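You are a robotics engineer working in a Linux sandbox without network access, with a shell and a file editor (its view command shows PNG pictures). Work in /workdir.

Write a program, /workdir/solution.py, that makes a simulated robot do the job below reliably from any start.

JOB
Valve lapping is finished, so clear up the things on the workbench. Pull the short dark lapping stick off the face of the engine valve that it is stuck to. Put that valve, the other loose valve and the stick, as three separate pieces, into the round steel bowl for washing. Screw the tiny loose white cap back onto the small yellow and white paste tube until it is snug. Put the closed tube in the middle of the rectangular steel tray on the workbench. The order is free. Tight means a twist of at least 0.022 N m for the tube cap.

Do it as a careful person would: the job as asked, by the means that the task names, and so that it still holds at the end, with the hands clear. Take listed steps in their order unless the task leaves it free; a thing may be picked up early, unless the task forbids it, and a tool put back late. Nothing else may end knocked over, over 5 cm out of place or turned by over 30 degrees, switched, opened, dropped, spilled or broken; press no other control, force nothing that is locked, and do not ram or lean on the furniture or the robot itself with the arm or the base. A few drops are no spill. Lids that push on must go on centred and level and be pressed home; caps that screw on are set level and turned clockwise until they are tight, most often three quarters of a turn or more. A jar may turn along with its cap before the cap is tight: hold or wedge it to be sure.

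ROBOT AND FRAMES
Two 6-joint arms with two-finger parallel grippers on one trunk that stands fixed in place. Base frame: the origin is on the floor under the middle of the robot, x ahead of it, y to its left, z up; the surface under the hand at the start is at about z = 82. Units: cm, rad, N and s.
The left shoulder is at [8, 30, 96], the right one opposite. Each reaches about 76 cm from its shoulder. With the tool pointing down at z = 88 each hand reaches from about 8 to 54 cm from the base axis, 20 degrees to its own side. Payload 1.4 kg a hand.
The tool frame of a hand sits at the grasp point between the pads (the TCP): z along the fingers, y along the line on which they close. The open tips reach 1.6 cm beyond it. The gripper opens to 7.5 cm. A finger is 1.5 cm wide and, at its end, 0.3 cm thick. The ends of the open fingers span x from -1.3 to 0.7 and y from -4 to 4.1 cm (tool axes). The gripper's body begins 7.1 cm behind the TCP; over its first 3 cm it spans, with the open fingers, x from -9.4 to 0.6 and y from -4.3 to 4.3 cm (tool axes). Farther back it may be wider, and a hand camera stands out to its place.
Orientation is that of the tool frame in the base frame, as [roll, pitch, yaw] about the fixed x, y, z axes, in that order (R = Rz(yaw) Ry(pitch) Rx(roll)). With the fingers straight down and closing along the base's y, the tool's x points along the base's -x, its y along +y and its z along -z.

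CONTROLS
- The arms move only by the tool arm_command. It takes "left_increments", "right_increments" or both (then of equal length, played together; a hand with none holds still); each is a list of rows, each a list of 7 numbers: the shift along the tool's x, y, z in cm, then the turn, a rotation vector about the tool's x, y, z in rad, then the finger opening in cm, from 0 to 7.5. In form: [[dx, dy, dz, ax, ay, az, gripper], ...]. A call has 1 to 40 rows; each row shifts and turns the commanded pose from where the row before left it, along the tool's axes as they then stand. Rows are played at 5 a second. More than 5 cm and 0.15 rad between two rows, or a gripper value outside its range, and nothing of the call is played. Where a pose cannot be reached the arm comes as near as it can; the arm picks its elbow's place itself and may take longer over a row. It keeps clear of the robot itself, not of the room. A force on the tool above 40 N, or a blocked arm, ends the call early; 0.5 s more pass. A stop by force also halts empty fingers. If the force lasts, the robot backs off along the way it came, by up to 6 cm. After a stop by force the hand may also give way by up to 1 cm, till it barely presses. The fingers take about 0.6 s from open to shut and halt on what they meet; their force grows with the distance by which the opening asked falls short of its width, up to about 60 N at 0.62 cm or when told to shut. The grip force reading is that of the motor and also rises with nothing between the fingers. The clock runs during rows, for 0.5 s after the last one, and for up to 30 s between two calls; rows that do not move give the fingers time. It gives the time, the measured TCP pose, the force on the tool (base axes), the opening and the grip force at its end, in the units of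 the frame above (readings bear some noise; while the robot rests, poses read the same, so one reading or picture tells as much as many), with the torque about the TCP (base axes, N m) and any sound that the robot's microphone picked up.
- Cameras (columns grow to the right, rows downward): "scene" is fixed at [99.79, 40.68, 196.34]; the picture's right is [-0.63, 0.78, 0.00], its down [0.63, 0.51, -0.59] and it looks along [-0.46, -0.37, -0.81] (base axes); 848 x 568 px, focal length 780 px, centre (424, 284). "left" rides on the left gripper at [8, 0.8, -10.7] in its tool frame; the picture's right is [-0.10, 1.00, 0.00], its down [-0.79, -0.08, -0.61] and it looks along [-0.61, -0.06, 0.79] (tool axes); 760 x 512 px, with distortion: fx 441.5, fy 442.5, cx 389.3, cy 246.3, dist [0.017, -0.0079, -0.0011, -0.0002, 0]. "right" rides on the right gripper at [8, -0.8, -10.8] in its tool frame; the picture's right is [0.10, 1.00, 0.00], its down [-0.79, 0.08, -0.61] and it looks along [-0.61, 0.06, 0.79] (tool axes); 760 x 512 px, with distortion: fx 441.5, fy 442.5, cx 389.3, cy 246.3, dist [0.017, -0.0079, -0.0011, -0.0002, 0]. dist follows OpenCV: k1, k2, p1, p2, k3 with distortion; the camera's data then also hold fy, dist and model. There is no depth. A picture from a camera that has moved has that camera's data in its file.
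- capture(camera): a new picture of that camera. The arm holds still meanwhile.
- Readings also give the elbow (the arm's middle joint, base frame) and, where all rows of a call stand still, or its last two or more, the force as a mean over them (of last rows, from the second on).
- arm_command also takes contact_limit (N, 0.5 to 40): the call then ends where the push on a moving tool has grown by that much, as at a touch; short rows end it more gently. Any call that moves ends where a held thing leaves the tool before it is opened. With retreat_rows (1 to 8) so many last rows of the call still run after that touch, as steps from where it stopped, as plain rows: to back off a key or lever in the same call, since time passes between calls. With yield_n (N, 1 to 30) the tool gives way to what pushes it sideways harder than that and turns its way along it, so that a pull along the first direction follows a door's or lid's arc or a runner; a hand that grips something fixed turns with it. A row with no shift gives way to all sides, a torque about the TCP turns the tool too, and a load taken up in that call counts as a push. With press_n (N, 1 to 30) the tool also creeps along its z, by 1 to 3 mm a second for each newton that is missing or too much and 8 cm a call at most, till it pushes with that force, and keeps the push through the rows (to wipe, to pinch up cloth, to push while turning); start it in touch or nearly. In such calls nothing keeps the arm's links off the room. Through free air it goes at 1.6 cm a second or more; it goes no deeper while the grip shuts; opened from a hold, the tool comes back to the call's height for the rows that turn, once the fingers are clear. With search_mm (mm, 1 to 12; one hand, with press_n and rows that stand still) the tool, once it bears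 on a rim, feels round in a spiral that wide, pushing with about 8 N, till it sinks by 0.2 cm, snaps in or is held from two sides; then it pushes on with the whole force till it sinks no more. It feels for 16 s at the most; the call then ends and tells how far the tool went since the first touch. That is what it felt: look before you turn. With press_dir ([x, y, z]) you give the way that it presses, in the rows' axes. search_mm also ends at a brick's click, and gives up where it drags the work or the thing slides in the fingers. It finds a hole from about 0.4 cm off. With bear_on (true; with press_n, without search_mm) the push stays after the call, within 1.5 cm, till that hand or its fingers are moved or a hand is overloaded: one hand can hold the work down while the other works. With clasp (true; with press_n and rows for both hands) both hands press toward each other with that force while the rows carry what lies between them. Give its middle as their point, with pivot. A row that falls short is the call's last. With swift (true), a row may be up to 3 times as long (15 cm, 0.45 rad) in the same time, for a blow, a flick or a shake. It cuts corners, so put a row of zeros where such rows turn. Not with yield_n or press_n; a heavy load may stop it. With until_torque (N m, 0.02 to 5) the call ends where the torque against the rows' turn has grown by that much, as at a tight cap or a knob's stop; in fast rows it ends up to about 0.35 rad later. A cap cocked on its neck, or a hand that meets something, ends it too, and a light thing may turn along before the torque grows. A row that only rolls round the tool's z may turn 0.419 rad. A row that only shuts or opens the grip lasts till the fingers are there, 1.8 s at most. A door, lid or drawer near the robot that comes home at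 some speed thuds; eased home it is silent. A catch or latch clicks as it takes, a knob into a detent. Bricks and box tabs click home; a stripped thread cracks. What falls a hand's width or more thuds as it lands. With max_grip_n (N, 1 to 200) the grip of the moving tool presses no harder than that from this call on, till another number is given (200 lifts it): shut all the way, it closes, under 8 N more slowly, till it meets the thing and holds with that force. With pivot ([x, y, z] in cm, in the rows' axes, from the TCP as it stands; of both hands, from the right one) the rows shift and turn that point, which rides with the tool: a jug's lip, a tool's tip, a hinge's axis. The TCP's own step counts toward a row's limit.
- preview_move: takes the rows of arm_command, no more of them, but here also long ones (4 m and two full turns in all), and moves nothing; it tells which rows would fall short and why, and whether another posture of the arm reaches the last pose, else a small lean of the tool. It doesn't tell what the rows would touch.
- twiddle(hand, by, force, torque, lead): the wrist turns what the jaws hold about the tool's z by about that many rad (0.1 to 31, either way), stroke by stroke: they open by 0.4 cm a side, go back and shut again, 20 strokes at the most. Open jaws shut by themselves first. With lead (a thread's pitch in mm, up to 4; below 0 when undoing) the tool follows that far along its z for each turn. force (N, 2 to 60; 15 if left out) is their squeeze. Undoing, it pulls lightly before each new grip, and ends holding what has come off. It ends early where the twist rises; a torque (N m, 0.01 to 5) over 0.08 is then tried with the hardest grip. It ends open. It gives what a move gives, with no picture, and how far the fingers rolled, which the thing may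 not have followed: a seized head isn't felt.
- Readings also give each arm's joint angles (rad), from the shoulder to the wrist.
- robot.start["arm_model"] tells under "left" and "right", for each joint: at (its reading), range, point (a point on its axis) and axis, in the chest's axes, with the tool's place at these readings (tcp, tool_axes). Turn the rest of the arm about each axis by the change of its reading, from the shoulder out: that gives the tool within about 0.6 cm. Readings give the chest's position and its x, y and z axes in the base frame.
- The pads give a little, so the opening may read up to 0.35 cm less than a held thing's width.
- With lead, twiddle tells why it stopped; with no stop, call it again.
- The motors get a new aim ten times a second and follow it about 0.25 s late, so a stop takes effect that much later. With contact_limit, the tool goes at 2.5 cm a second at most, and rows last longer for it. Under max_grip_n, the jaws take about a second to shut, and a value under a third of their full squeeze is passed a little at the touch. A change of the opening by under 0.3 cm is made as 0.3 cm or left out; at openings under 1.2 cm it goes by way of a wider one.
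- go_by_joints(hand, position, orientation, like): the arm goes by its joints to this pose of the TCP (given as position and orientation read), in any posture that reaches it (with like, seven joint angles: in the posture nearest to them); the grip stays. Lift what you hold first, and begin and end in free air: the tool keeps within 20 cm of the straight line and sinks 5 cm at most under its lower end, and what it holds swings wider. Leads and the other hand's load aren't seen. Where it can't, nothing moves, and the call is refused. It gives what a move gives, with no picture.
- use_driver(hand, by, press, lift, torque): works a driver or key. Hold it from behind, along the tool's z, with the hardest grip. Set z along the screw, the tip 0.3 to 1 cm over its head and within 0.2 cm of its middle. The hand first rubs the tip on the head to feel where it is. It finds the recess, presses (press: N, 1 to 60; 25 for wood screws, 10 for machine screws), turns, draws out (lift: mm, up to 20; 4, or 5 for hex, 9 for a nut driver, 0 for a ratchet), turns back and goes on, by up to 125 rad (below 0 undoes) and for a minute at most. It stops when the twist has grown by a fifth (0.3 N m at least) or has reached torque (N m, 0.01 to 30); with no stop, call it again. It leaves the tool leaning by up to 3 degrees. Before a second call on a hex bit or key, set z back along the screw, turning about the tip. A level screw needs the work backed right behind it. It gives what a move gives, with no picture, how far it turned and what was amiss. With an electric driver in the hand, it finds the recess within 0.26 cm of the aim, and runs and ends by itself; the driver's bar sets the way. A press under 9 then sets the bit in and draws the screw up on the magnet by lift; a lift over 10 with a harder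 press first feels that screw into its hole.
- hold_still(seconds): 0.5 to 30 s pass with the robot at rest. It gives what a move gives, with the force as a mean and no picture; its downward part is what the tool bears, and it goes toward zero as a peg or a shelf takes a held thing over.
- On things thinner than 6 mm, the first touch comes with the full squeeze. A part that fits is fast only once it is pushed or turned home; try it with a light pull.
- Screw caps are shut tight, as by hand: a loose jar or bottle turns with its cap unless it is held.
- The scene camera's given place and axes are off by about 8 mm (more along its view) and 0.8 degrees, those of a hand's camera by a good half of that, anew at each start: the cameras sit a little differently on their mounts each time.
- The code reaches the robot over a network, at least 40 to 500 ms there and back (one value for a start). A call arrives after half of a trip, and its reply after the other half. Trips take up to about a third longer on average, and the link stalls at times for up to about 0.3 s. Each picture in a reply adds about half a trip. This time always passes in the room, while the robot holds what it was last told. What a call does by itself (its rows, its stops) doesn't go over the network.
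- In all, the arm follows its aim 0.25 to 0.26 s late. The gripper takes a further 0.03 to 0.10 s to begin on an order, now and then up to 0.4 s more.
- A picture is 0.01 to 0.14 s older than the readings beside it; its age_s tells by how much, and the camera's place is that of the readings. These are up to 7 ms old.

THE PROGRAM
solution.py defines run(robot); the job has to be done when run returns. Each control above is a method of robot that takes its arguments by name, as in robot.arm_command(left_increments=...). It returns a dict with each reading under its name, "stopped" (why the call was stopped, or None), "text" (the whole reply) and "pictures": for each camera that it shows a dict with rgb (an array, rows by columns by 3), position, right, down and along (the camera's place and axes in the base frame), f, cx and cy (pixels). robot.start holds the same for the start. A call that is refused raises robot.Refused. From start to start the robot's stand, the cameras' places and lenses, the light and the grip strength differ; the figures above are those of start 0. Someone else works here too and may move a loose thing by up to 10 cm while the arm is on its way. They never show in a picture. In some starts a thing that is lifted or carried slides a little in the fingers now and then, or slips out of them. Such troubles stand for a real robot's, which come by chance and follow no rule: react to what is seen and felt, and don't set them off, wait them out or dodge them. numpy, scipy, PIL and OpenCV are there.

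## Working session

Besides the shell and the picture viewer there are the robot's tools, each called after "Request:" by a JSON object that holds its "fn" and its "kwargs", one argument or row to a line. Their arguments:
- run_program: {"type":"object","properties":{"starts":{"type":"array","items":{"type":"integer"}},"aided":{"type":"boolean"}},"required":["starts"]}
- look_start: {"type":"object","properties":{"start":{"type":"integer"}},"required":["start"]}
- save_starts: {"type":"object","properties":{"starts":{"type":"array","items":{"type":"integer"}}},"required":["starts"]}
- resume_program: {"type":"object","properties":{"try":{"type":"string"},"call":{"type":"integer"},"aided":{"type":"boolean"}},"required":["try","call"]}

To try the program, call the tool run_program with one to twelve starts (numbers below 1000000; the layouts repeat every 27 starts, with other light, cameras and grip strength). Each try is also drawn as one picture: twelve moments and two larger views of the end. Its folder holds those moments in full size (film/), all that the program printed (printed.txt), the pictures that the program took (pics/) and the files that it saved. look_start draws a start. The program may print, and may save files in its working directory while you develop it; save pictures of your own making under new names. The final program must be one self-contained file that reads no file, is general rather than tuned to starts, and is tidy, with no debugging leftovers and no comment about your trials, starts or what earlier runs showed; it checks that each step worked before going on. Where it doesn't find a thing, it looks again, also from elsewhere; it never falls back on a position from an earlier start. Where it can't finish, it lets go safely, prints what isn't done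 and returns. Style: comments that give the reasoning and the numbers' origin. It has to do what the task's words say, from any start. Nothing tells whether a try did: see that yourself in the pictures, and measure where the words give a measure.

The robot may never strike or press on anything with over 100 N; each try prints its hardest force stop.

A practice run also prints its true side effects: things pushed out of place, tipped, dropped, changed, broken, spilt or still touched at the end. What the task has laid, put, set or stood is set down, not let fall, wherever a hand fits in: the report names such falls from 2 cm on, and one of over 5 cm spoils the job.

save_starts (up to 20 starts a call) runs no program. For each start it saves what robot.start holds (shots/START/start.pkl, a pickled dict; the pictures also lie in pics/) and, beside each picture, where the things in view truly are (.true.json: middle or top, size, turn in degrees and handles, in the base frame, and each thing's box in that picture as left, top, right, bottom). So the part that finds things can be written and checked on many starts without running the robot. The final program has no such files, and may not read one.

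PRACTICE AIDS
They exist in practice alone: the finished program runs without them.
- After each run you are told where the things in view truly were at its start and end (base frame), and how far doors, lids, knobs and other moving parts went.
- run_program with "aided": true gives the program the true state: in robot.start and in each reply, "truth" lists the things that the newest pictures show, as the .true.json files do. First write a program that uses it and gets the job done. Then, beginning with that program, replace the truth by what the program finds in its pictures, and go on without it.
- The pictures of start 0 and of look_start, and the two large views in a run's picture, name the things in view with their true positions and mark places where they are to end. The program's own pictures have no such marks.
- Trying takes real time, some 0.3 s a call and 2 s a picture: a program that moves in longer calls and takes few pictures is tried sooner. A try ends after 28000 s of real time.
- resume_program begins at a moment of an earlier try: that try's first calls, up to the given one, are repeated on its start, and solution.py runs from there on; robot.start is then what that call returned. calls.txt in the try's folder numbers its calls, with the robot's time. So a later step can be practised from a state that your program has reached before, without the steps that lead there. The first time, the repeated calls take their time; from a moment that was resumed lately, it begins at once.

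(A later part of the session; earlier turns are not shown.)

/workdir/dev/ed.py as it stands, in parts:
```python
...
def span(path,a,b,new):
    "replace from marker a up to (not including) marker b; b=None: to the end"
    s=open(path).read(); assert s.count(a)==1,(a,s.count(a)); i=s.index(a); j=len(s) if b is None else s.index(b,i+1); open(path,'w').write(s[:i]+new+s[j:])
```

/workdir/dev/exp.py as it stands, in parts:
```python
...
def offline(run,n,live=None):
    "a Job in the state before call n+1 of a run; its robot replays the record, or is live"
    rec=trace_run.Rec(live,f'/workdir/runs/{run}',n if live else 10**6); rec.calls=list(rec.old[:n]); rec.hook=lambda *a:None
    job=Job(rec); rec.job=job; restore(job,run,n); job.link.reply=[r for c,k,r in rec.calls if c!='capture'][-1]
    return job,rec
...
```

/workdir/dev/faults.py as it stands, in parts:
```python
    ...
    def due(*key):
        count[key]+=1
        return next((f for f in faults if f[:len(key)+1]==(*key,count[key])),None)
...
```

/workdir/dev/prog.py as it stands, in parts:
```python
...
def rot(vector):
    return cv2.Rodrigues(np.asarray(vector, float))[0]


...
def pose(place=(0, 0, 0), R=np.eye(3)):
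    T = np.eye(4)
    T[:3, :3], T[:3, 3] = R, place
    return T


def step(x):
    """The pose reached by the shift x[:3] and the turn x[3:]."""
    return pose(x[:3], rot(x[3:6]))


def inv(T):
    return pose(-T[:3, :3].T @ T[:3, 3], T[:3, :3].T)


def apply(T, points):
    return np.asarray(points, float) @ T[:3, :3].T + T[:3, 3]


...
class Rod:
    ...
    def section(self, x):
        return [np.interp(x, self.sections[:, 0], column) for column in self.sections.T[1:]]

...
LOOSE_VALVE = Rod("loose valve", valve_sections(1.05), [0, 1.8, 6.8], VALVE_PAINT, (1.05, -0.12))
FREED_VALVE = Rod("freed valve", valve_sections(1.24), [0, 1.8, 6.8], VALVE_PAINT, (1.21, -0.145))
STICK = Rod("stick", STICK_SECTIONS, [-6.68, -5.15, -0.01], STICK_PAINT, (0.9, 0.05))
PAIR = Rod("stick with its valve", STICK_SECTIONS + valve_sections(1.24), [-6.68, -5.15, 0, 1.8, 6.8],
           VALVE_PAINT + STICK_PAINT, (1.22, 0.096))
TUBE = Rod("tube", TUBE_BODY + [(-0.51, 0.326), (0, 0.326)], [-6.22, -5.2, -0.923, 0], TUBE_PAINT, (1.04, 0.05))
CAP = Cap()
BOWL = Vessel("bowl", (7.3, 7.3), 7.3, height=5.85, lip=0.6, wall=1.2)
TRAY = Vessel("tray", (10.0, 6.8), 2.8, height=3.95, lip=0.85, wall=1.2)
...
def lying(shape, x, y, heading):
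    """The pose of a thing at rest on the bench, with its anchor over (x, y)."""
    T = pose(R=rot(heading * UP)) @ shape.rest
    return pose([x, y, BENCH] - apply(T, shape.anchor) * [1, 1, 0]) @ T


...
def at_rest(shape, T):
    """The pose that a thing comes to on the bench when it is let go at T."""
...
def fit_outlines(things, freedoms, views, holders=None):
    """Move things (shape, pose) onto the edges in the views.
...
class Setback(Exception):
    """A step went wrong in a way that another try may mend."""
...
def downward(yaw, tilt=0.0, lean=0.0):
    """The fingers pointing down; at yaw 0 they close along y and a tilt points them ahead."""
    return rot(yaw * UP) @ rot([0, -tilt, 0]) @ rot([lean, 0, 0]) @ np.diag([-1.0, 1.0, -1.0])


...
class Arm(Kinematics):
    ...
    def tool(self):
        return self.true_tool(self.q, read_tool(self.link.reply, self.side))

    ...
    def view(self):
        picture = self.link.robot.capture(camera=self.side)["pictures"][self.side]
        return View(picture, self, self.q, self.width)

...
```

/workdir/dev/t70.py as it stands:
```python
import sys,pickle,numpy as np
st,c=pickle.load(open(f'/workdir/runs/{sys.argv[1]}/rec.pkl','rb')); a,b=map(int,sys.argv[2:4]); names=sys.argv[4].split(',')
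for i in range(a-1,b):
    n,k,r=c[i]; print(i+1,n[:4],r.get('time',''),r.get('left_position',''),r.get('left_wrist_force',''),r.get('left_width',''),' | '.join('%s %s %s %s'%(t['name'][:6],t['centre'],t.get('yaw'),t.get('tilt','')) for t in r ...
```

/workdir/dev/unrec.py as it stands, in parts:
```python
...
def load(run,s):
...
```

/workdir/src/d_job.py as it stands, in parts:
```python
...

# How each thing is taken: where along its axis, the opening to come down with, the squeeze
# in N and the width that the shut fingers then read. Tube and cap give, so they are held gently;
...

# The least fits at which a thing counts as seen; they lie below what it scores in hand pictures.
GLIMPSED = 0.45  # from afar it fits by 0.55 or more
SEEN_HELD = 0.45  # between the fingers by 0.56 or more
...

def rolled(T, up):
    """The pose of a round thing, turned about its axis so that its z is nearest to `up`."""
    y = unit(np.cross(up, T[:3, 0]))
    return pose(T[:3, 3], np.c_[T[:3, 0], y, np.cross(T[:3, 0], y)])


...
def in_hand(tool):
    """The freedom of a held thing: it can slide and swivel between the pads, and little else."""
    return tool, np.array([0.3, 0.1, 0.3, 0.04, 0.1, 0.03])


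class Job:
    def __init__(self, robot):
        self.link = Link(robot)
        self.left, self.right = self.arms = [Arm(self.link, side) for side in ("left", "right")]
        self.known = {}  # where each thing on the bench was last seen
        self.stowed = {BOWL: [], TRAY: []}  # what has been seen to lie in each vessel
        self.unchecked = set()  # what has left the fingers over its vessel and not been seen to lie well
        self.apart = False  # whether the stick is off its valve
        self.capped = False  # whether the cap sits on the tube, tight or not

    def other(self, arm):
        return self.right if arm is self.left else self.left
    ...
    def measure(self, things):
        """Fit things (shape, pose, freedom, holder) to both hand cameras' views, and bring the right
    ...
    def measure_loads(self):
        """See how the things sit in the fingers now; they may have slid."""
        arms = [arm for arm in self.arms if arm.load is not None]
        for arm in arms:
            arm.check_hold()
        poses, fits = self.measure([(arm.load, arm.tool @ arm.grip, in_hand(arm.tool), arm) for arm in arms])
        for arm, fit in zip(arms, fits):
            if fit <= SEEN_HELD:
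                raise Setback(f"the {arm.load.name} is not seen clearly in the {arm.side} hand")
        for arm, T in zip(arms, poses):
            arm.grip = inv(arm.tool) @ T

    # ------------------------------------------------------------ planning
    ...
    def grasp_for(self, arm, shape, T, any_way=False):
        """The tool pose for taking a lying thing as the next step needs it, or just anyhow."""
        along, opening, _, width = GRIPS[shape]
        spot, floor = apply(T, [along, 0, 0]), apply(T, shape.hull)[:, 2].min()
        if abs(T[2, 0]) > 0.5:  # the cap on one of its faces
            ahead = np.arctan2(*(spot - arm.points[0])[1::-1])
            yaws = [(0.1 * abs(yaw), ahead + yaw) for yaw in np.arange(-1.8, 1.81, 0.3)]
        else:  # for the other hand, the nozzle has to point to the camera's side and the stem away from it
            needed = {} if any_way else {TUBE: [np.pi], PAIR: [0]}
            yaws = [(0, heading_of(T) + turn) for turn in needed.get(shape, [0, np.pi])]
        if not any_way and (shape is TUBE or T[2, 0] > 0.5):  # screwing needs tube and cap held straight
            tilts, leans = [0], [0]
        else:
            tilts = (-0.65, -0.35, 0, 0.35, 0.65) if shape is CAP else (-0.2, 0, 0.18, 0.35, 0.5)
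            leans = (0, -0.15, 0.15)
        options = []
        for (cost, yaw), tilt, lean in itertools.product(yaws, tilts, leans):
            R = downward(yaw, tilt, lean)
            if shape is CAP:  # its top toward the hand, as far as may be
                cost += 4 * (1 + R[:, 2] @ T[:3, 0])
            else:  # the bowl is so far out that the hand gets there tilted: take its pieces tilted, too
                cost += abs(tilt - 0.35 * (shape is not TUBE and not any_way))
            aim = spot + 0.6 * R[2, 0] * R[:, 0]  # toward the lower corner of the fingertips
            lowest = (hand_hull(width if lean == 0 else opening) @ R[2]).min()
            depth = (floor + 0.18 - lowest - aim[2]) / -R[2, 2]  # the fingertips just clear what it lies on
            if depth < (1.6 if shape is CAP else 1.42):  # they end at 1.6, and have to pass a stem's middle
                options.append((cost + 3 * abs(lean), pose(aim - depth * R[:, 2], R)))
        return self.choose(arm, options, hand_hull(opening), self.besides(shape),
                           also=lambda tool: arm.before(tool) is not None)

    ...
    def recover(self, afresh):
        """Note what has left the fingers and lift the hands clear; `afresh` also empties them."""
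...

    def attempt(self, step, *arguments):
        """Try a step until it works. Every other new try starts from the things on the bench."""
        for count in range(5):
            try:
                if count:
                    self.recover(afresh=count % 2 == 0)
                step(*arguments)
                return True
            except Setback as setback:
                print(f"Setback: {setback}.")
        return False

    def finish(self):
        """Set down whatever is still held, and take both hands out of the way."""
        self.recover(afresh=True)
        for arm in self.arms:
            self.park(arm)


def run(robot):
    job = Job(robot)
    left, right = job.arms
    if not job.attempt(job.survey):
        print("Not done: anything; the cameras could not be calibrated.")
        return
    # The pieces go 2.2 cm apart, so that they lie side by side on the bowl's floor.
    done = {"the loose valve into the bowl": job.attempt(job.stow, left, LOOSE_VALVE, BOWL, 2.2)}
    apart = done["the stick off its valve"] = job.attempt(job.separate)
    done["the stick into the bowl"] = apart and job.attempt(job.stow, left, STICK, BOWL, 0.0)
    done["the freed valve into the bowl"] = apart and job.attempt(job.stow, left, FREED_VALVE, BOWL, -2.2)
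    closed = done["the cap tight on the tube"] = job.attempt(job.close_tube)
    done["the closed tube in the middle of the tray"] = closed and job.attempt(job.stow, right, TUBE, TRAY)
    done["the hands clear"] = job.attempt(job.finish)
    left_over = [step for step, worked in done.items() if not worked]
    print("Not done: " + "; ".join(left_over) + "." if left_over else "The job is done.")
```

```bash
cd /workdir && cat dev/faults.py; cat dev/trace_run.py; cat dev/build.py
```

```text
"fault injection for aided practice runs: dev/faults.txt holds {start: [fault,...]}"
import os,re,collections,numpy as np
def install(G):
    start=int(re.search(r'start(\d+)',os.getcwd())[1]); faults=eval(open('/workdir/dev/faults.txt').read()).get(start,[])
    J,A,Setback=G['Job'],G['Arm'],G['Setback']; count=collections.Counter(); armed={}
    def due(*key):
        count[key]+=1
        return next((f for f in faults if f[:len(key)+1]==(*key,count[key])),None)
    def drop(arm):
        arm.fingers(arm.width+1.8); arm.fingers(0); G['LOG']('   INJECTED slip',arm.side,arm.load.name,arm.tool[:3,3]); raise Setback('injected slip')
    send,travel=A.send,A.travel
    def send2(arm,aims,**k):
        share=armed.pop(arm.side,None)
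        if share is None: return send(arm,aims,**k)
        send(arm,aims[:max(1,int(share*len(aims)))],**k); drop(arm)
    def travel2(arm,goal,things):
        f=arm.load is not None and due('slip',arm.load.name)
        if f: armed[arm.side]=f[3]
        return travel(arm,goal,things)
    A.send,A.travel=send2,travel2
    catch,turn,take_cap,close=J.catch_thread,J.turn_cap,J.take_cap,J.close_tube
    def catch2(job,height):
        if due('rest'):  # leave the cap resting on the nozzle
            job.capped=True; job.move_cap((job.FIRST,height),(job.FIRST,-.2)); G['LOG']('   INJECTED release'); raise Setback('injected slide-off')
        return catch(job,height)
    def turn2(job,depth):
        if due('tube in stroke'): drop(job.right)
        return turn(job,depth)
    def take_cap2(job):
        f=due('topple')
        for _ in range(f[2] if f else 0):  # tip the cap the wrong way
            L=job.left; CAP=G['CAP']; T=job.known[CAP]; flip=G['pose'](2*CAP.middle,G['rot']([0,0,np.pi])); gf=job.grasp_for
            job.grasp_for=lambda arm,sh,T,any_way=False:gf(arm,sh,T@flip,True)
            job.take(L,CAP); del job.grasp_for; L.grip=L.grip@flip; job.lay_on_bench(L,0); job.known[CAP]=G['at_rest'](CAP,job.known[CAP]@flip); G['LOG']('   INJECTED topple')
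        return take_cap(job)
    def close2(job):
        if due('believe capped'): job.capped=True
        return close(job)
    J.catch_thread,J.turn_cap,J.take_cap,J.close_tube=catch2,turn2,take_cap2,close2
    travel3,down=A.travel,J.set_down
    def travel4(arm,goal,things):
        if arm.load is not None and due('desync',arm.load.name):
            arm.link.command(**{arm.side+'_increments':[[1.5,1.0,-2.5,.02,.03,0,arm.opening]]}); G['LOG']('   INJECTED desync')
        return travel3(arm,goal,things)
    def down2(job,arm,tool,height):
        f=due('blocked',arm.load.name)
        if f: tool=G['pose'](f[3])@tool; G['LOG']('   INJECTED wrong goal')
        return down(job,arm,tool,height)
    A.travel,J.set_down=travel4,down2
"dev wrapper: records replies, logs steps to log.txt; replay=(run folder, n calls) replays those first"
import pickle,time,functools,traceback,numpy as np,cv2,os,sys
np.set_printoptions(precision=2,suppress=True,linewidth=200)
class Rec:
    def __init__(s,robot,old=None,n=0):
        s.robot=robot; s.Refused=robot.Refused if robot else RuntimeError; s.calls=[]; s.n=n; s.now=0
        s.start,s.old=pickle.load(open(old+'/rec.pkl','rb')) if old else (robot.start,[])
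    job=None
    def keep(s):
        j=s.job; nm=lambda x:None if x is None else x.name
        s.__dict__.setdefault('states',{})[len(s.calls)]=j and dict(flags=(j.apart,j.capped,j.link.sounds,{k.name:[x.name for x in v] for k,v in j.stowed.items()},[x.name for x in j.unchecked]),known={k.name:T for k,T in j.known.items()},arms=[{k:(nm(v) if k=='load' else np.copy(v) if isinstance(v,np.ndarray) else v) for k,v in vars(a).items() if k!='link'} for a in j.arms])
    def __getattr__(s,n):
        def g(**k):
            i=len(s.calls); s.keep()
            if i<s.n:
                if i>=len(s.old): raise SystemExit('end of record')
                if s.old[i][0]!=n or set(s.old[i][1])!=set(k): raise SystemExit(f'replay differs at call {i+1}: {n} {list(k)} vs {s.old[i][0]} {list(s.old[i][1])}')
                r=s.old[i][2]
            else: r=getattr(s.robot,n)(**k)
            s.calls.append((n,k,r)); s.now=r.get('time',s.now); s.hook(n,k,r); return r
        return g
def short(a):
    if hasattr(a,'side'): return a.side
    if hasattr(a,'name'): return a.name
    if isinstance(a,np.ndarray) and a.shape==(4,4): return 'T%s x%s'%(a[:3,3],a[:3,0])
    if isinstance(a,np.ndarray): return str(a) if a.size<8 else '..'
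    if isinstance(a,(float,np.floating)): return '%.2f'%a
    if isinstance(a,(tuple,list)): return '('+', '.join(short(b) for b in a)+')' if len(a)<4 else '..'
    if isinstance(a,(int,bool,str,np.bool_,type(None))): return str(a)
    return '.'
def instrument(G,rec,out):
    def log(*a): print('%3d %5.0fs'%(len(rec.calls),rec.now),*a,file=out,flush=True)
    def hook(n,k,r):
        if r.get('stopped'): log('   STOP',r['stopped'])
        for a,b in r.items():
            if 'reach' in a or a=='heard': log('   !',a,b)
    rec.hook=hook; G['LOG']=log
    def traced(f,name,before,args=True):
        @functools.wraps(f)
        def g(*a,**k):
            txt=' '.join(x for x in (short(b) for b in a) if x not in('.','..')) if args else ''
            if before: log(name,txt)
            n=len(rec.calls); t=time.process_time()
            try: r=f(*a,**k)
            except G['Setback'] as e:
                if not getattr(e,'told',0): log('  SETBACK in',name,e); e.told=1
                raise
            if not before: log('  ',name,txt,'->',short(r),'(%d calls %.1fs)'%(len(rec.calls)-n,time.process_time()-t))
            return r
        return g
    J,A=G['Job'],G['Arm']; init=J.__init__
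    def init2(j,robot): init(j,robot); rec.job=j
    J.__init__=init2
    for n,f in list(vars(J).items()):
        if callable(f) and not n.startswith('_') and n not in('other','besides','choose','notice','free_spots','still_holds','over_nozzle','go','park','grasp_for','put_for','vessel_pose','measure','move_cap','shut_on','attempt','note_release','free_hand','stem_grip','leave_cap','measure_loads','cap_depth'): setattr(J,n,traced(f,n,True))
    for n in('calibrate_mount','calibrate_arms'): G[n]=traced(G[n],n,False,False)
    def after(o,n,fmt):
        f=getattr(o,n) if not isinstance(o,dict) else o[n]
        def g(*a,**k):
            c=len(rec.calls); r=f(*a,**k); log('  ',n,fmt(r,*a,**k),'[%d]'%(len(rec.calls)-c)); return r
        o.__setitem__(n,g) if isinstance(o,dict) else setattr(o,n,g)
    inv,turn_of=G['inv'],G['turn_of']
    after(G,'search',lambda r,sh,*a,**k:'%s %s %.2f'%(sh.name,None if r[0] is None else np.r_[G['place_of'](sh,r[0])[:2],r[0][2,0],G['heading_of'](r[0])] if sh.name=='cap' else G['place_of'](sh,r[0]),r[1]))
    after(A,'settle',lambda r,arm,goal,*a,**k:'%s %s miss %s %s q %s'%(arm.side,goal[:3,3],(arm.tool-goal)[:3,3],np.degrees(turn_of(arm.tool@inv(goal))).round(1),arm.q))
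    pl=A.play
    def pl2(arm,path):
        caller=sys._getframe(1); c=len(rec.calls); pl(arm,path); name=caller.f_code.co_name
        if name=='follow': name=caller.f_back.f_back.f_code.co_name if caller.f_back.f_code.co_name=='line' else 'follow'
        if name in('swing','settle'): print('%s %d %s %.2f %.2f e %.2f n %d'%(name,len(rec.calls),arm.side,G['distance'](arm.forward(arm.q+arm.lead+arm.sag),arm.commanded),np.linalg.norm((arm.forward(path[-1])-arm.forward(arm.q))[:3,3]),arm.q[2],len(path)),file=misses,flush=True)
    misses=open('misses.txt','w') if rec.robot else open(os.devnull,'w'); A.play=pl2
    so=J.shut_on
    def so2(job,arm,sh,T): so(job,arm,sh,T); log('   holds',sh.name,arm.grip[:3,3],arm.grip[:3,0],'tip z %.2f'%G['apply'](arm.tool,G['hand_hull'](arm.width))[:,2].min())
    J.shut_on=so2
    after(A,'fingers',lambda r,arm,*a,**k:'%s w %.2f'%(arm.side,arm.width))
    def tq(job):
        r=job.link.reply; T=job.left.tool; return 'F %s Tz %.3f'%(np.array(r['left_wrist_force'])@T[:3,:3],np.array(r['left_ft_torque'])@T[:3,2])
    after(J,'move_cap',lambda r,job,a,b:'%.0f>%.0f h %.2f at %s %s'%(np.degrees(a[0]),np.degrees(b[0]),b[1],(inv(job.right.tool@job.right.grip)@job.left.tool@(job.left.grip if job.left.load else job.CAP_GRIP))[:3,3],tq(job)))
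    after(G,'on_floor',lambda r,sh,ve,at,v:'%s %s %.2f'%(sh.name,np.r_[G['middle_of'](sh,r[0])-at[:3,3],G['heading_of'](r[0])],r[1]))
    si=J.seen_in; of=G['on_floor']; last=[]
    def of2(*a): last[:]=a; return of(*a)
    G['on_floor']=of2
    def si2(job,ve,sh):
        r=si(job,ve,sh)
        if last: log('   (negative test)'); of(G['FREED_VALVE'] if ve.name=='bowl' else sh,*last[1:])
        return r
    J.seen_in=si2
    def ms(r,job,things,*a,**k):
        o=[]
        for (sh,_,_,arm),T,f in zip(things,*r):
            g=inv(arm.tool)@T; o.append('%s in %s %s x%s fit %.2f'%(sh.name,arm.side,g[:3,3],g[:3,0].round(3),f))
        if len(things)==2:
            k=int(things[0][0].name=='cap'); D=inv(r[0][k])@r[0][1-k]; o.append('cap on tube %s tilt %.1f'%(D[:3,3].round(3),np.degrees(np.arccos(min(1,D[0,0])))))
        return ' | '.join(o)+' e %s'%job.right.offset
    after(J,'measure',ms)
def wrap(G,replay):
    inner=G['run']
    def run(robot):
        rec=Rec(robot,*(replay or ())); out=open('log.txt','w'); instrument(G,rec,out); import faults; faults.install(G)
        try: inner(rec)
        except Exception: print(traceback.format_exc().splitlines()[-1]); print(traceback.format_exc(),file=out)
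        finally: pickle.dump((rec.start,rec.calls),open('rec.pkl','wb')); rec.keep(); pickle.dump(rec.states,open('states.pkl','wb')); out.close()
    return run
if __name__=='__main__':
    import prog
    rec=Rec(None,sys.argv[1],10**6); instrument(vars(prog),rec,sys.stdout)
    try: prog.run(rec)
    finally: rec.keep(); os.path.exists(sys.argv[1]+'/states.pkl') or pickle.dump(rec.states,open(sys.argv[1]+'/states.pkl','wb'))
"python3 dev/build.py [final]  -> solution.py (dev wrapper or the self-contained file)"
import sys,glob,os,time,shutil
os.chdir('/workdir')
text=''.join(''.join(l for l in open(f) if 'BUILD: drop' not in l) for f in sorted(glob.glob('src/[a-z]_*.py')))
if 'final' in sys.argv: open('solution.py','w').write(text)
else:
    open('solution.py','w').write(text+"\n\nimport sys; sys.path.insert(0,'/workdir/dev'); import trace_run\nrun=trace_run.wrap(globals(),%s)\n"%(sys.argv[1] if len(sys.argv)>1 else 'None'))
open('dev/prog.py','w').write(text)
```

```bash
cd /workdir && python3 dev/build.py && cat > dev/t80.py <<'E'
import sys,time; sys.path.insert(0,'/workdir/dev'); from exp import *
np.set_printoptions(precision=2,suppress=True,linewidth=220)
run,n=sys.argv[1],int(sys.argv[2])
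job,rec=offline(run,n)
views=[a.view() for a in job.arms]
for k,arm in enumerate(job.arms):
    if arm.load is None: continue
    print(arm.side,arm.load.name,'grip',arm.grip[:3,3],arm.grip[:3,0])
    for angle in np.arange(-1,1.01,0.2):
        t=time.time()
        pads=arm.tool@pose([0,0,1.0])
        T0=pads@step([0,0,0,0,angle,0])@inv(pads)@arm.tool@arm.grip
        (T,),(fit,),sh=fit_outlines([(arm.load,T0)],[in_hand(arm.tool)],views,[k])
        g=inv(arm.tool)@T
        print('%.1f fit %.2f'%(angle,fit),g[:3,3],g[:3,0],sh,'%.1fs'%(time.time()-t))
E
timeout 500 python3 dev/t80.py 043_start171 53; timeout 500 python3 dev/t80.py 043_start171 62
```

```text
left stick with its valve grip [-2.55  0.    1.66] [-0.97  0.01  0.25]
-1.0 fit 0.25 [-1.99 -0.07 -0.74] [-0.78  0.02 -0.62] [-1.01 -0.37 -0.66] 0.6s
-0.8 fit 0.31 [-2.9   0.02 -1.19] [-0.74  0.1  -0.67] [0.27 0.08 0.48] 0.8s
-0.6 fit 0.33 [-2.95 -0.4  -1.42] [-0.79  0.03 -0.62] [ 0.29  0.43 -0.41] 0.9s
-0.4 fit 0.28 [-3.35 -0.26  0.38] [-0.99  0.04 -0.14] [-0.56  0.18 -0.22] 0.7s
-0.2 fit 0.33 [-3.42 -0.41  0.38] [-0.99  0.01 -0.1 ] [-0.21  0.33 -0.01] 0.9s
-0.0 fit 0.36 [-2.64 -0.19  1.93] [-0.89 -0.01  0.46] [0.21 0.24 0.49] 0.8s
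0.2 fit 0.65 [-1.26  0.05  3.28] [-0.7   0.03  0.72] [-0.18 -0.18  0.27] 0.6s
0.4 fit 0.64 [-1.26  0.05  3.28] [-0.7   0.03  0.72] [-0.19 -0.18  0.28] 0.6s
0.6 fit 0.65 [-1.28  0.06  3.31] [-0.7   0.03  0.72] [-0.15 -0.19  0.24] 0.6s
0.8 fit 0.64 [-1.28  0.05  3.31] [-0.7   0.03  0.72] [-0.15 -0.2   0.25] 0.7s
1.0 fit 0.26 [-1.97 -0.08  3.28] [-0.42 -0.02  0.91] [ 0.12  0.01 -0.14] 0.7s
left stick with its valve grip [-2.55  0.    1.66] [-0.97  0.01  0.25]
-1.0 fit 0.17 [-2.15 -0.05 -0.22] [-0.74  0.01 -0.67] [-0.36  0.35  0.3 ] 0.4s
-0.8 fit 0.34 [-2.87 -0.16 -1.59] [-0.77  0.06 -0.63] [ 0.14  0.52 -0.18] 0.6s
-0.6 fit 0.29 [-2.79 -0.49 -1.4 ] [-0.79 -0.02 -0.61] [ 0.13  0.15 -0.25] 0.7s
-0.4 fit 0.24 [-3.63 -0.16  0.3 ] [-0.98  0.05 -0.18] [-0.37  0.31 -0.31] 0.5s
-0.2 fit 0.32 [-4.23 -0.29  0.55] [-0.99 -0.   -0.13] [0.48 0.26 0.34] 0.7s
-0.0 fit 0.33 [-2.93 -0.21  2.14] [-0.9  -0.01  0.43] [0.51 0.04 0.67] 0.7s
0.2 fit 0.68 [-1.32  0.09  3.34] [-0.7   0.02  0.72] [-0.11 -0.11  0.22] 0.6s
0.4 fit 0.66 [-1.33  0.1   3.35] [-0.7   0.03  0.72] [-0.09 -0.11  0.2 ] 0.6s
0.6 fit 0.69 [-1.33  0.1   3.36] [-0.7   0.03  0.72] [-0.08 -0.11  0.2 ] 0.7s
0.8 fit 0.67 [-1.35  0.09  3.38] [-0.7   0.03  0.72] [-0.06 -0.13  0.19] 0.8s
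1.0 fit 0.38 [-1.87 -0.36  3.  ] [-0.46 -0.06  0.89] [0.01 0.19 0.15] 0.8s
```

```bash
cd /workdir && cat > dev/e46.py <<'E'
import sys; sys.path.insert(0,'/workdir/dev'); from ed import *
span(D,"# How each thing is taken:","# The least fits",'''# How each thing is taken: where along its axis (farther on, where a neighbour is in the way), the
# opening to come down with, the squeeze in N and the width that the shut fingers then read. Tube
# and cap give, so they are held gently; the freed valve's thin stem has to bear the pull of the
# suction cup, so it gets the full squeeze.
ON_STEM, ON_STICK = (2.4, 3.4, 4.4), (-3.1, -2.2, -4.1)
GRIPS = {LOOSE_VALVE: (ON_STEM, 2.4, 40, 0.4), FREED_VALVE: (ON_STEM, 2.4, 200, 0.4),
         STICK: (ON_STICK, 2.6, 40, 0.7), PAIR: (ON_STICK[::2], 2.6, 40, 0.7),
         TUBE: ((-1.8,), 4.6, 20, 2.7), CAP: ((0.42,), 3.2, 10, 1.41)}

''')
sub(D,'''def rolled(T, up):''','''class Askew(Setback):
    """A thing no longer sits in the fingers as it was taken, so it has to be taken anew."""


def rolled(T, up):''')
sub(D,'''tight or not
''','''tight or not
        self.setback = None  # what has gone wrong and is still to be recovered from
''')
sub(D,'''                raise Setback(f"the {arm.load.name} is not seen clearly in the {arm.side} hand")
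        for arm, T in zip(arms, poses):
            arm.grip = inv(arm.tool) @ T
''','''                self.note_swivel(arm)
                raise Askew(f"the {arm.load.name} is not seen where the {arm.side} hand took it")
        for arm, T in zip(arms, poses):
            arm.grip = inv(arm.tool) @ T

    def note_swivel(self, arm):
        """Seek a load at the angles to which it may have swivelled, so that it can be set down gently."""
        pads = pose([0, 0, 1.0])
        for angle in (0.4, -0.4, 0.8, -0.8, 1.2):  # a fit finds it from 0.3 rad off
            guess = arm.tool @ pads @ step([0, 0, 0, 0, angle, 0]) @ inv(pads) @ arm.grip
            (T,), (fit,) = self.measure([(arm.load, guess, in_hand(arm.tool), arm)])
            if fit > SEEN_HELD:
                arm.grip = inv(arm.tool) @ T
                return
''')
sub(D,'''        along, opening, _, width = GRIPS[shape]
        spot, floor = apply(T, [along, 0, 0]), apply(T, shape.hull)[:, 2].min()
        if abs(T[2, 0]) > 0.5:  # the cap on one of its faces
            ahead = np.arctan2(*(spot - arm.points[0])[1::-1])
''','''        places, opening, _, width = GRIPS[shape]
        floor = apply(T, shape.hull)[:, 2].min()
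        if abs(T[2, 0]) > 0.5:  # the cap on one of its faces
            ahead = np.arctan2(*(T[:3, 3] - arm.points[0])[1::-1])
''')
sub(D,'''        for (cost, yaw), tilt, lean in itertools.product(yaws, tilts, leans):
            R = downward(yaw, tilt, lean)
            if shape is CAP:  # its top''','''        for along, (cost, yaw), tilt, lean in itertools.product(places, yaws, tilts, leans):
            R = downward(yaw, tilt, lean)
            cost += abs(along - places[0])
            if shape is CAP:  # its top''')
sub(D,'''aim = spot + 0.6 * R[2, 0] * R[:, 0]''','''aim = apply(T, [along, 0, 0]) + 0.6 * R[2, 0] * R[:, 0]''')
span(D,"    def attempt(self","    def finish",'''    def attempt(self, step, *arguments):
        """Try a step until it works. At least every other new try starts from the things on the bench."""
        for count in range(5):
            try:
                if self.setback is not None:
                    self.recover(afresh=count % 2 == 0 or isinstance(self.setback, Askew))
                    self.setback = None
                step(*arguments)
                return True
            except Setback as setback:
                print(f"Setback: {setback}.")
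                self.setback = setback
        return False

''')
span(D,"    # The pieces go 2.2 cm apart",None,'''    # Each step with the one that it needs. The pieces go 2.2 cm apart, so that they lie side by side in the bowl.
    apart, closed = "the stick off its valve", "the cap tight on the tube"
    to_do = {"the loose valve into the bowl": (None, job.stow, left, LOOSE_VALVE, BOWL, 2.2),
             apart: (None, job.separate),
             "the stick into the bowl": (apart, job.stow, left, STICK, BOWL, 0.0),
             "the freed valve into the bowl": (apart, job.stow, left, FREED_VALVE, BOWL, -2.2),
             closed: (None, job.close_tube),
             "the closed tube in the middle of the tray": (closed, job.stow, right, TUBE, TRAY)}
    for name in 2 * list(to_do):  # a step that fails gets a second turn, once the other things are out of its way
        if name in to_do and to_do[name][0] not in to_do and job.attempt(*to_do[name][1:]):
            del to_do[name]
    left_over = list(to_do) + ([] if job.attempt(job.finish) else ["the hands clear"])
    print("Not done: " + "; ".join(left_over) + "." if left_over else "The job is done.")
''')
E
python3 dev/e46.py && python3 dev/build.py && awk 'length>120' src/*.py; grep -n "GRIPS\[" src/d_job.py
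```

```text
211:        places, opening, _, width = GRIPS[shape]
300:        _, opening, force, width = GRIPS[shape]
329:            arm.opening = GRIPS[shape][1]
429:            arm.opening = GRIPS[shape][1]
```

```bash
cd /workdir && cat > dev/t81.py <<'E'
import sys,time; sys.path.insert(0,'/workdir/dev'); from exp import *
np.set_printoptions(precision=2,suppress=True,linewidth=220)
job,rec=offline('043_start171',40); L=job.left
base={k:v for k,v in job.known.items() if k in (BOWL,TRAY,TUBE)}
for shape in (FREED_VALVE,STICK,PAIR):
  for heading in (0.2,1.5,3.0):
    T=lying(shape,42,3,heading); row=[]
    for along in np.arange(shape.ends[0],shape.ends[1],0.8):
        side=shape.section(along)[0]+0.75
        p=apply(T,[along,side,0]); C=at_rest(CAP,pose([p[0],p[1],82],rot([0,-np.pi/2,0])))
        job.known={**base,shape:T,CAP:C}
        g=job.grasp_for(L,shape,T); c=job.grasp_for(L,CAP,C); ga=job.grasp_for(L,shape,T,True);  ca=job.grasp_for(L,CAP,C,True)
        row.append('%.1f:%s%s'%(along,('-' if ga is None else 'a') if g is None else '%.1f'%(inv(T)@g)[0,3],('-' if ca is None else 'a') if c is None else 'c'))
    print(shape.name,heading,' '.join(row),flush=True)
E
timeout 560 python3 dev/t81.py
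```

```text
freed valve 0.2 0.0:2.1c 0.8:2.1c 1.6:3.0c 2.4:2.9c 3.2:4.0c 4.0:2.3c 4.8:2.1c 5.6:2.1c 6.4:2.1c
freed valve 1.5 0.0:2.4c 0.8:2.3c 1.6:3.4c 2.4:3.5c 3.2:-c 4.0:2.4c 4.8:2.4c 5.6:2.4c 6.4:2.4c
freed valve 3.0 0.0:2.4c 0.8:3.4c 1.6:3.4c 2.4:3.5c 3.2:-c 4.0:2.4c 4.8:2.4c 5.6:2.4c 6.4:2.4c
stick 0.2 -6.7:-3.2c -5.9:-3.2c -5.1:-3.2c -4.3:-3.2c -3.5:-2.3c -2.7:-4.4a -1.9:-3.3- -1.1:-3.2c -0.3:-3.2c
stick 1.5 -6.7:-2.9c -5.9:-2.9c -5.1:-2.9c -4.3:-2.8c -3.5:-1.8a -2.7:-3.8c -1.9:-2.9c -1.1:-2.9c -0.3:-2.9c
stick 3.0 -6.7:-2.9c -5.9:-2.9c -5.1:-2.9c -4.3:-2.8c -3.5:-1.8c -2.7:-3.8c -1.9:-2.9- -1.1:-2.9c -0.3:-2.9c
stick with its valve 0.2 -6.7:-3.1c -5.9:-3.1c -5.1:-3.1- -4.3:-3.1c -3.5:-a -2.7:-4.3a -1.9:-3.2- -1.1:-3.1- -0.3:-3.1a 0.5:-3.1c 1.3:-3.1c 2.1:-3.1c 2.9:-3.1c 3.7:-3.1c 4.5:-3.1c 5.3:-3.1c 6.1:-3.1c
stick with its valve 1.5 -6.7:ac -5.9:ac -5.1:aa -4.3:a- -3.5:-- -2.7:a- -1.9:a- -1.1:aa -0.3:aa 0.5:ac 1.3:ac 2.1:ac 2.9:ac 3.7:ac 4.5:ac 5.3:ac 6.1:ac
stick with its valve 3.0 -6.7:aa -5.9:aa -5.1:a- -4.3:a- -3.5:-a -2.7:aa -1.9:aa -1.1:a- -0.3:ac 0.5:ac 1.3:ac 2.1:ac 2.9:ac 3.7:ac 4.5:ac 5.3:ac 6.1:ac
```

```bash
cd /workdir && cat > dev/t82.py <<'E'
from exp import *
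def f(job):
    print(job.attempt(job.separate))
    print(job.attempt(job.stow,job.left,STICK,BOWL,0.0))
    print(job.attempt(job.stow,job.left,FREED_VALVE,BOWL,-2.2))
    print(job.attempt(job.finish))
E
python3 dev/build.py && echo "import sys; sys.path.insert(0,'/workdir/dev'); import exp,t82; run=exp.resume('043_start171',50,t82.f)" > solution.py
```

```text
(no output)
```

Request:
{"fn": "resume_program", "kwargs": {
  "try": "043_start171",
  "call": 50,
  "aided": true
}}

```text
start 171: the program ran to its end; ended at 359 s after 86 calls; force stops 0; side effects: none; picture: runs/046_start171/film.png
truly, at the start (base frame, cm): intake valve middle [51.9, 10.4, 83.5], turned -90.0 degrees; steel wash bowl middle [63.0, 23.0, 85.0], turned -90.0 degrees; exhaust valve middle [47.9, 20.2, 82.6], turned 148.0 degrees; lapping stick middle [45.9, 13.2, 82.9], turned -90.0 degrees; valve paste tube middle [45.0, -11.1, 82.9], turned 90.0 degrees; small steel tray middle [61.0, -17.0, 84.0], turned -90.0 degrees; wire brush middle [42.4, -43.6, 82.8], turned -90.0 degrees; tube cap middle [45.0, 5.0, 82.4], turned -90.0 degrees; paint brush middle [65.0, -43.0, 82.7], turned -70.0 degrees; cotton rag middle [67.8, 62.6, 82.1], its own corners [[57.0, 73.3, 82.2], [57.1, 51.7, 82.2], [78.9, 51.8, 82.1], [78.5, 73.8, 82.2]], 98% lying open
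truly, at the end (base frame, cm): intake valve middle [63.1, 21.0, 83.1], turned -101.0 degrees; steel wash bowl middle [63.0, 23.0, 85.0], turned -90.0 degrees; exhaust valve middle [63.8, 25.2, 83.1], turned 67.0 degrees; lapping stick middle [63.2, 23.1, 83.2], turned 71.0 degrees; valve paste tube middle [45.0, -11.1, 82.9], turned 90.0 degrees; small steel tray middle [61.0, -17.0, 84.0], turned -90.0 degrees; wire brush middle [42.4, -43.6, 82.8], turned -90.0 degrees; tube cap middle [45.0, 5.0, 82.4], turned -90.0 degrees; left workbench drawer middle [49.7, 31.7, 67.0], slid to 0.0 (shut 0.0, open 32.0); right workbench drawer middle [49.7, -26.8, 67.0], slid to 0.0 (shut 0.0, open 32.0); paint brush middle [65.0, -43.0, 82.7], turned -70.0 degrees
truly, parts that move: left workbench drawer slides from 0 (shut) to 320 (open) mm: 0 at the start, 0 to 0 on the way, 0 at the end; right workbench drawer slides from 0 (shut) to 320 (open) mm: 0 at the start, 0 to 0 on the way, 0 at the end
Setback: the stick with its valve is not seen where the left hand took it.
True
True
True
True
```

```bash
cd /workdir && sed -n 1,60p runs/046_start171/log.txt | cut -c1-200; python3 dev/t70.py 046_start171 50 80 lapping,intake 2>&1 | cut -c1-200
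```

```text
 50     0s separate 
 50     0s take left stick with its valve
 50     0s present_valve 
 52   169s    settle left [36.11  0.74 87.1 ] miss [-0.08  0.07 -0.2 ] [0.1 0.3 0.1] q [ 0.52  0.36  2.22 -0.17  1.02  0.84] [1]
 53   172s pull_off 
 54   174s    settle right [41.31 -1.99 88.01] miss [-0.09 -0.03  0.15] [ 0.2 -0.2  0. ] q [0.36 0.64 1.66 0.48 0.78 0.52] [1]
 56   174s    measure stick with its valve in left [-2.92 -0.27  2.09] x[-0.9  -0.02  0.43] fit 0.34 e [0. 0. 0.] [2]
 56   174s note_swivel left
 58   174s    measure stick with its valve in left [-1.36  0.08  3.36] x[-0.7   0.03  0.72] fit 0.66 e [-0.18 -0.21  0.22] [2]
 59   179s    fingers right w 3.01 [1]
 60   181s   SETBACK in pull_off the stick with its valve is not seen where the left hand took it
 60   181s recover 
 61   182s lay_on_bench left 10
 63   191s set_down left T[34.74  9.92 85.09] x[-0.76  0.   -0.64] 4.50
 64   192s    settle left [34.74  9.92 86.09] miss [-0.   -0.08 -0.15] [0.2 0.4 0.2] q [0.77 0.12 2.29 0.2  2.03 0.64] [1]
 66   195s    fingers left w 1.87 [1]
 68   198s recover 
 68   198s separate 
 68   198s take left stick with its valve
 70   200s    search stick with its valve [42.15  9.81  0.01] 0.78 [0]
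 72   207s    settle left [34.65  9.75 86.29] miss [-0.14 -0.07 -0.01] [ 0.1  0.1 -0. ] q [0.66 0.28 1.98 0.61 1.79 0.63] [2]
 74   208s outlined stick with its valve (.)
 75   212s    fingers left w 0.66 [1]
 75   212s    holds stick with its valve [-2.74  0.    1.73] [-0.97  0.    0.25] tip z 82.17
 76   214s present_valve 
 78   218s    settle left [35.92  0.76 87.12] miss [-0.11  0.11 -0.12] [0.2 0.1 0.1] q [ 0.52  0.35  2.23 -0.17  1.02  0.85] [1]
 79   222s pull_off 
 81   224s    settle right [41.31 -1.96 88.12] miss [-0.03 -0.02  0.11] [-0.   0.2 -0.1] q [0.36 0.64 1.65 0.5  0.78 0.52] [2]
 83   224s    measure stick with its valve in left [-2.72  0.06  1.82] x[-0.97  0.02  0.25] fit 0.71 e [ 0.13 -0.05 -0.16] [2]
 86   230s    settle right [41.31 -0.06 86.39] miss [-0.12  0.06  0.01] [ 0.1 -0.1  0.1] q [0.4  0.7  1.65 0.41 0.77 0.57] [3]
 88   230s    measure stick with its valve in left [-2.77  0.06  1.9 ] x[-0.97  0.02  0.25] fit 0.70 e [ 0.22 -0.19 -0.17] [2]
 95   240s    settle right [41.4  -0.12 86.36] miss [ 0.02  0.02 -0.02] [-0.   0.1 -0. ] q [0.4  0.71 1.65 0.39 0.75 0.57] [7]
 96   241s    fingers right w 0.33 [1]
 96   241s    holds freed valve [2.42 0.   0.16] [-1. -0.  0.] tip z 84.93
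 96   241s draw_apart 
 97   244s    ! heard pop
 99   244s    measure stick in left [-2.66 -0.05  1.65] x[-0.97 -0.01  0.24] fit 0.62 | freed valve in right [ 2.45  0.07 -0.17] x[-1.    0.01  0.03] fit 0.79 | cap on tube [ 2.93 -0.79 -0.42] tilt 3.
100   248s lay_ready right left
100   248s lay_on_bench right 3
102   257s set_down right T[37.17  3.44 83.86] x[-0.81  0.55  0.2 ] 4.50
103   258s    settle right [37.17  3.44 84.86] miss [ 0.13 -0.01  0.05] [0.  0.1 0.4] q [0.65 0.96 1.01 1.29 1.38 1.22] [1]
105   261s    fingers right w 1.54 [1]
107   263s stow left stick bowl 0.00
107   263s take left stick
107   263s put_into left bowl 0.00
110   274s    search bowl [63.46 23.85  0.  ] 0.88 [0]
110   274s set_down left T[63.53 23.72 85.29] x[-0.84  0.26 -0.48] 9.85
113   280s    settle left [63.53 23.72 86.29] miss [-0.05 -0.01  0.22] [-0.1 -0.1 -0.2] q [ 0.16  1.05  0.75  0.84  1.66 -0.14] [3]
115   283s    fingers left w 1.87 [1]
117   286s seen_in bowl stick
117   286s look_at [63.46 23.85 82.  ] 28 -2
119   293s    search bowl [63.45 23.97  0.  ] 0.85 [0]
119   293s    on_floor stick [ 0.14 -0.03  1.23 -0.21] 0.55 [0]
119   293s    on_floor loose valve [ 0.8   2.19  1.14 -0.21] 0.53 [0]
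119   293s    (negative test)
119   293s    on_floor freed valve [-1.73 -1.52  1.22 -1.61] 0.15 [0]
119   293s stow left freed valve bowl -2.20
119   293s take left freed valve
121   311s    search freed valve [39.45  1.8  -0.59] 0.83 [0]
122   316s    settle left [37.76  2.92 86.27] miss [ 0.22 -0.09  0.04] [-0.3 -0.2  0.1] q [0.73 0.49 1.68 0.63 1.62 0.13] [1]
50 arm_ 166.3 [35.87, -0.09, 86.74] [0.7, 0.8, 0.4] 0.66 intake [40.7, -3.2, 83.8] -156.0 70 | lappin [35.0, -0.5, 86.1] -156.0 70 
51 arm_ 167.7 [35.71, 0.0, 86.62] [4.3, -1.8, -2.0] 0.66 intake [40.6, -3.1, 83.6] -156.0 70 | lappin [34.8, -0.4, 86.0] -156.0 70 
52 arm_ 168.8 [35.68, -0.02, 86.64] [-1.0, 1.0, -0.9] 0.66 intake [40.5, -3.2, 83.7] -156.0 70 | lappin [34.8, -0.5, 86.0] -156.0 70 
53 arm_ 172.4 [35.66, 0.0, 86.67] [-1.3, -0.1, -2.4] 0.66 intake [40.4, -3.1, 83.7] -157.0 70 | lappin [34.7, -0.5, 86.0] -157.0 70 
54 arm_ 173.9 [35.67, -0.01, 86.68] [-0.7, -1.0, -1.9] 0.66 intake [40.4, -3.2, 83.7] -157.0 70 | lappin [34.7, -0.5, 86.0] -157.0 70 
55 capt     intake [40.4, -3.2, 83.7] -157.0 70 | lappin [34.7, -0.5, 86.0] -157.0 70 
56 capt     intake [40.4, -3.2, 83.7] -157.0 70 | lappin [34.7, -0.5, 86.0] -157.0 70 
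57 capt     intake [40.4, -3.2, 83.7] -157.0 70 | lappin [34.7, -0.5, 86.0] -157.0 70 
58 capt     intake [40.4, -3.2, 83.7] -157.0 70 | lappin [34.7, -0.5, 86.0] -157.0 70 
59 arm_ 179.4 [35.68, -0.04, 86.73] [-1.3, -0.3, -1.8] 0.66 intake [40.5, -3.2, 83.7] -157.0 70 | lappin [34.8, -0.5, 86.1] -157.0 70 
60 arm_ 181.2 [35.69, -0.04, 86.74] [-0.2, -0.4, -2.6] 0.66 intake [40.5, -3.2, 83.7] -157.0 70 | lappin [34.8, -0.5, 86.1] -157.0 70 
61 arm_ 182.5 [35.73, -0.02, 88.64] [-0.5, -0.4, -2.9] 0.66 intake [40.5, -3.2, 85.7] -157.0 70 | lappin [34.8, -0.5, 88.0] -157.0 70 
62 arm_ 186.8 [35.75, -0.03, 88.67] [-0.4, -0.8, -3.2] 0.66 intake [40.5, -3.2, 85.7] -156.0 70 | lappin [34.8, -0.5, 88.0] -156.0 70 
63 arm_ 190.7 [33.71, 9.87, 87.57] [-0.3, 1.2, -0.3] 0.66 intake [39.9, 10.0, 85.4] 100.0 83 | lappin [33.3, 10.0, 86.2] 100.0 83 
64 arm_ 192.0 [34.54, 9.32, 85.9] [-0.3, -0.4, 1.5] 0.66 intake [40.7, 9.2, 83.8] 100.0 84 | lappin [34.0, 9.3, 84.5] 100.0 84 
65 arm_ 193.4 [34.54, 9.25, 84.96] [0.2, 0.5, 2.8] 0.66 intake [40.7, 9.2, 82.9] 99.0 84 | lappin [34.1, 9.3, 83.6] 99.0 84 
66 arm_ 194.9 [34.54, 9.31, 84.9] [-0.4, 0.6, 2.3] 1.87 intake [40.5, 9.2, 83.6] 81.0 95 | lappin [33.8, 9.2, 82.9] 81.0 95 
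67 arm_ 196.2 [34.62, 9.31, 86.65] [-1.4, 0.7, -3.9] 1.87 intake [40.5, 9.2, 83.6] 81.0 95 | lappin [33.8, 9.2, 82.9] 81.0 95 
68 arm_ 197.8 [33.45, 10.15, 89.69] [-1.4, 4.8, -2.8] 1.87 intake [40.5, 9.2, 83.6] 81.0 95 | lappin [33.8, 9.2, 82.9] 81.0 95 
69 arm_ 199.9 [32.24, 9.36, 89.34] [-4.0, 2.8, -1.5] 2.55 intake [40.5, 9.2, 83.6] 81.0 95 | lappin [33.8, 9.2, 82.9] 81.0 95 
70 capt     intake [40.5, 9.2, 83.6] 81.0 95 | lappin [33.8, 9.2, 82.9] 81.0 95 
71 arm_ 205.5 [34.29, 9.02, 86.13] [0.1, -0.8, 2.0] 2.55 intake [40.5, 9.2, 83.6] 81.0 95 | lappin [33.8, 9.2, 82.9] 81.0 95 
72 arm_ 206.6 [34.28, 9.17, 86.15] [-0.9, -0.4, -0.8] 2.55 intake [40.5, 9.2, 83.6] 81.0 95 | lappin [33.8, 9.2, 82.9] 81.0 95 
73 arm_ 208.4 [34.45, 9.11, 83.77] [-1.5, 0.6, 3.1] 2.57 intake [40.5, 9.2, 83.6] 81.0 95 | lappin [33.8, 9.2, 82.9] 81.0 95 
74 capt     intake [40.5, 9.2, 83.6] 81.0 95 | lappin [33.8, 9.2, 82.9] 81.0 95 
75 arm_ 211.9 [34.46, 9.23, 83.77] [-1.4, 1.1, 2.8] 0.66 intake [40.5, 9.2, 83.6] 81.0 95 | lappin [33.8, 9.3, 82.9] 81.0 95 
76 arm_ 213.6 [34.38, 9.4, 86.26] [-0.4, -0.8, -3.6] 0.66 intake [40.3, 9.3, 86.0] 81.0 95 | lappin [33.7, 9.4, 85.4] 81.0 95 
77 arm_ 217.1 [35.54, 0.07, 86.75] [0.4, -0.7, 1.5] 0.66 intake [41.5, -0.4, 86.4] -90.0 90 | lappin [34.7, -0.3, 86.3] -89.0 91 
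78 arm_ 218.1 [35.46, 0.04, 86.75] [-2.6, 1.6, -0.6] 0.66 intake [41.4, -0.4, 86.3] -91.0 90 | lappin [34.7, -0.3, 86.3] -91.0 90 
79 arm_ 221.8 [35.47, 0.03, 86.77] [-0.1, 0.1, -0.2] 0.66 intake [41.4, -0.4, 86.3] -91.0 90 | lappin [34.7, -0.3, 86.3] -91.0 90 
80 arm_ 223.3 [35.47, 0.02, 86.77] [-1.3, -0.1, -1.2] 0.66 intake [41.4, -0.4, 86.3] -91.0 90 | lappin [34.7, -0.3, 86.3] -91.0 90 
```

```bash
cd /workdir && cat >> dev/faults.py <<'E'
    travel5,send5=A.travel,A.send; loose={}
    def travel6(arm,goal,things):
        f=arm.load is not None and due('swivel',arm.load.name)
        if f: loose[arm.side]=f[3:]
        return travel5(arm,goal,things)
    def send6(arm,aims,**k):
        f=loose.pop(arm.side,None)
        if f is None: return send5(arm,aims,**k)
        n=max(1,int(f[0]*len(aims))); send5(arm,aims[:n],**k)
        send5(arm,[arm.commanded]*f[2],max_grip_n=f[1]); G['LOG']('   INJECTED loose grip',arm.side,arm.load.name,arm.width)
        send5(arm,[arm.commanded]*2,max_grip_n=G['GRIPS'][arm.load][2])
        if aims[n:]: send5(arm,aims[n:],**k)
    A.travel,A.send=travel6,send6
E
cat > dev/faults.txt <<'E'
{620:[('swivel','stick with its valve',1,.5,2,2)],
 621:[('swivel','stick with its valve',1,.5,1,3)],
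 622:[('swivel','freed valve',1,.5,1,3),('swivel','tube',1,.3,1,3)],
 623:[('swivel','freed valve',2,.3,1,3),('swivel','tube',2,.5,1,3)],
 624:[('swivel','stick',1,.3,1,3),('swivel','loose valve',1,.3,1,3)],
 625:[('slip','stick with its valve',1,1.0)],
 626:[('slip','stick with its valve',1,.8)],
 627:[('slip','freed valve',1,.3)],
}
E
python3 dev/build.py
```

```text
(no output)
```

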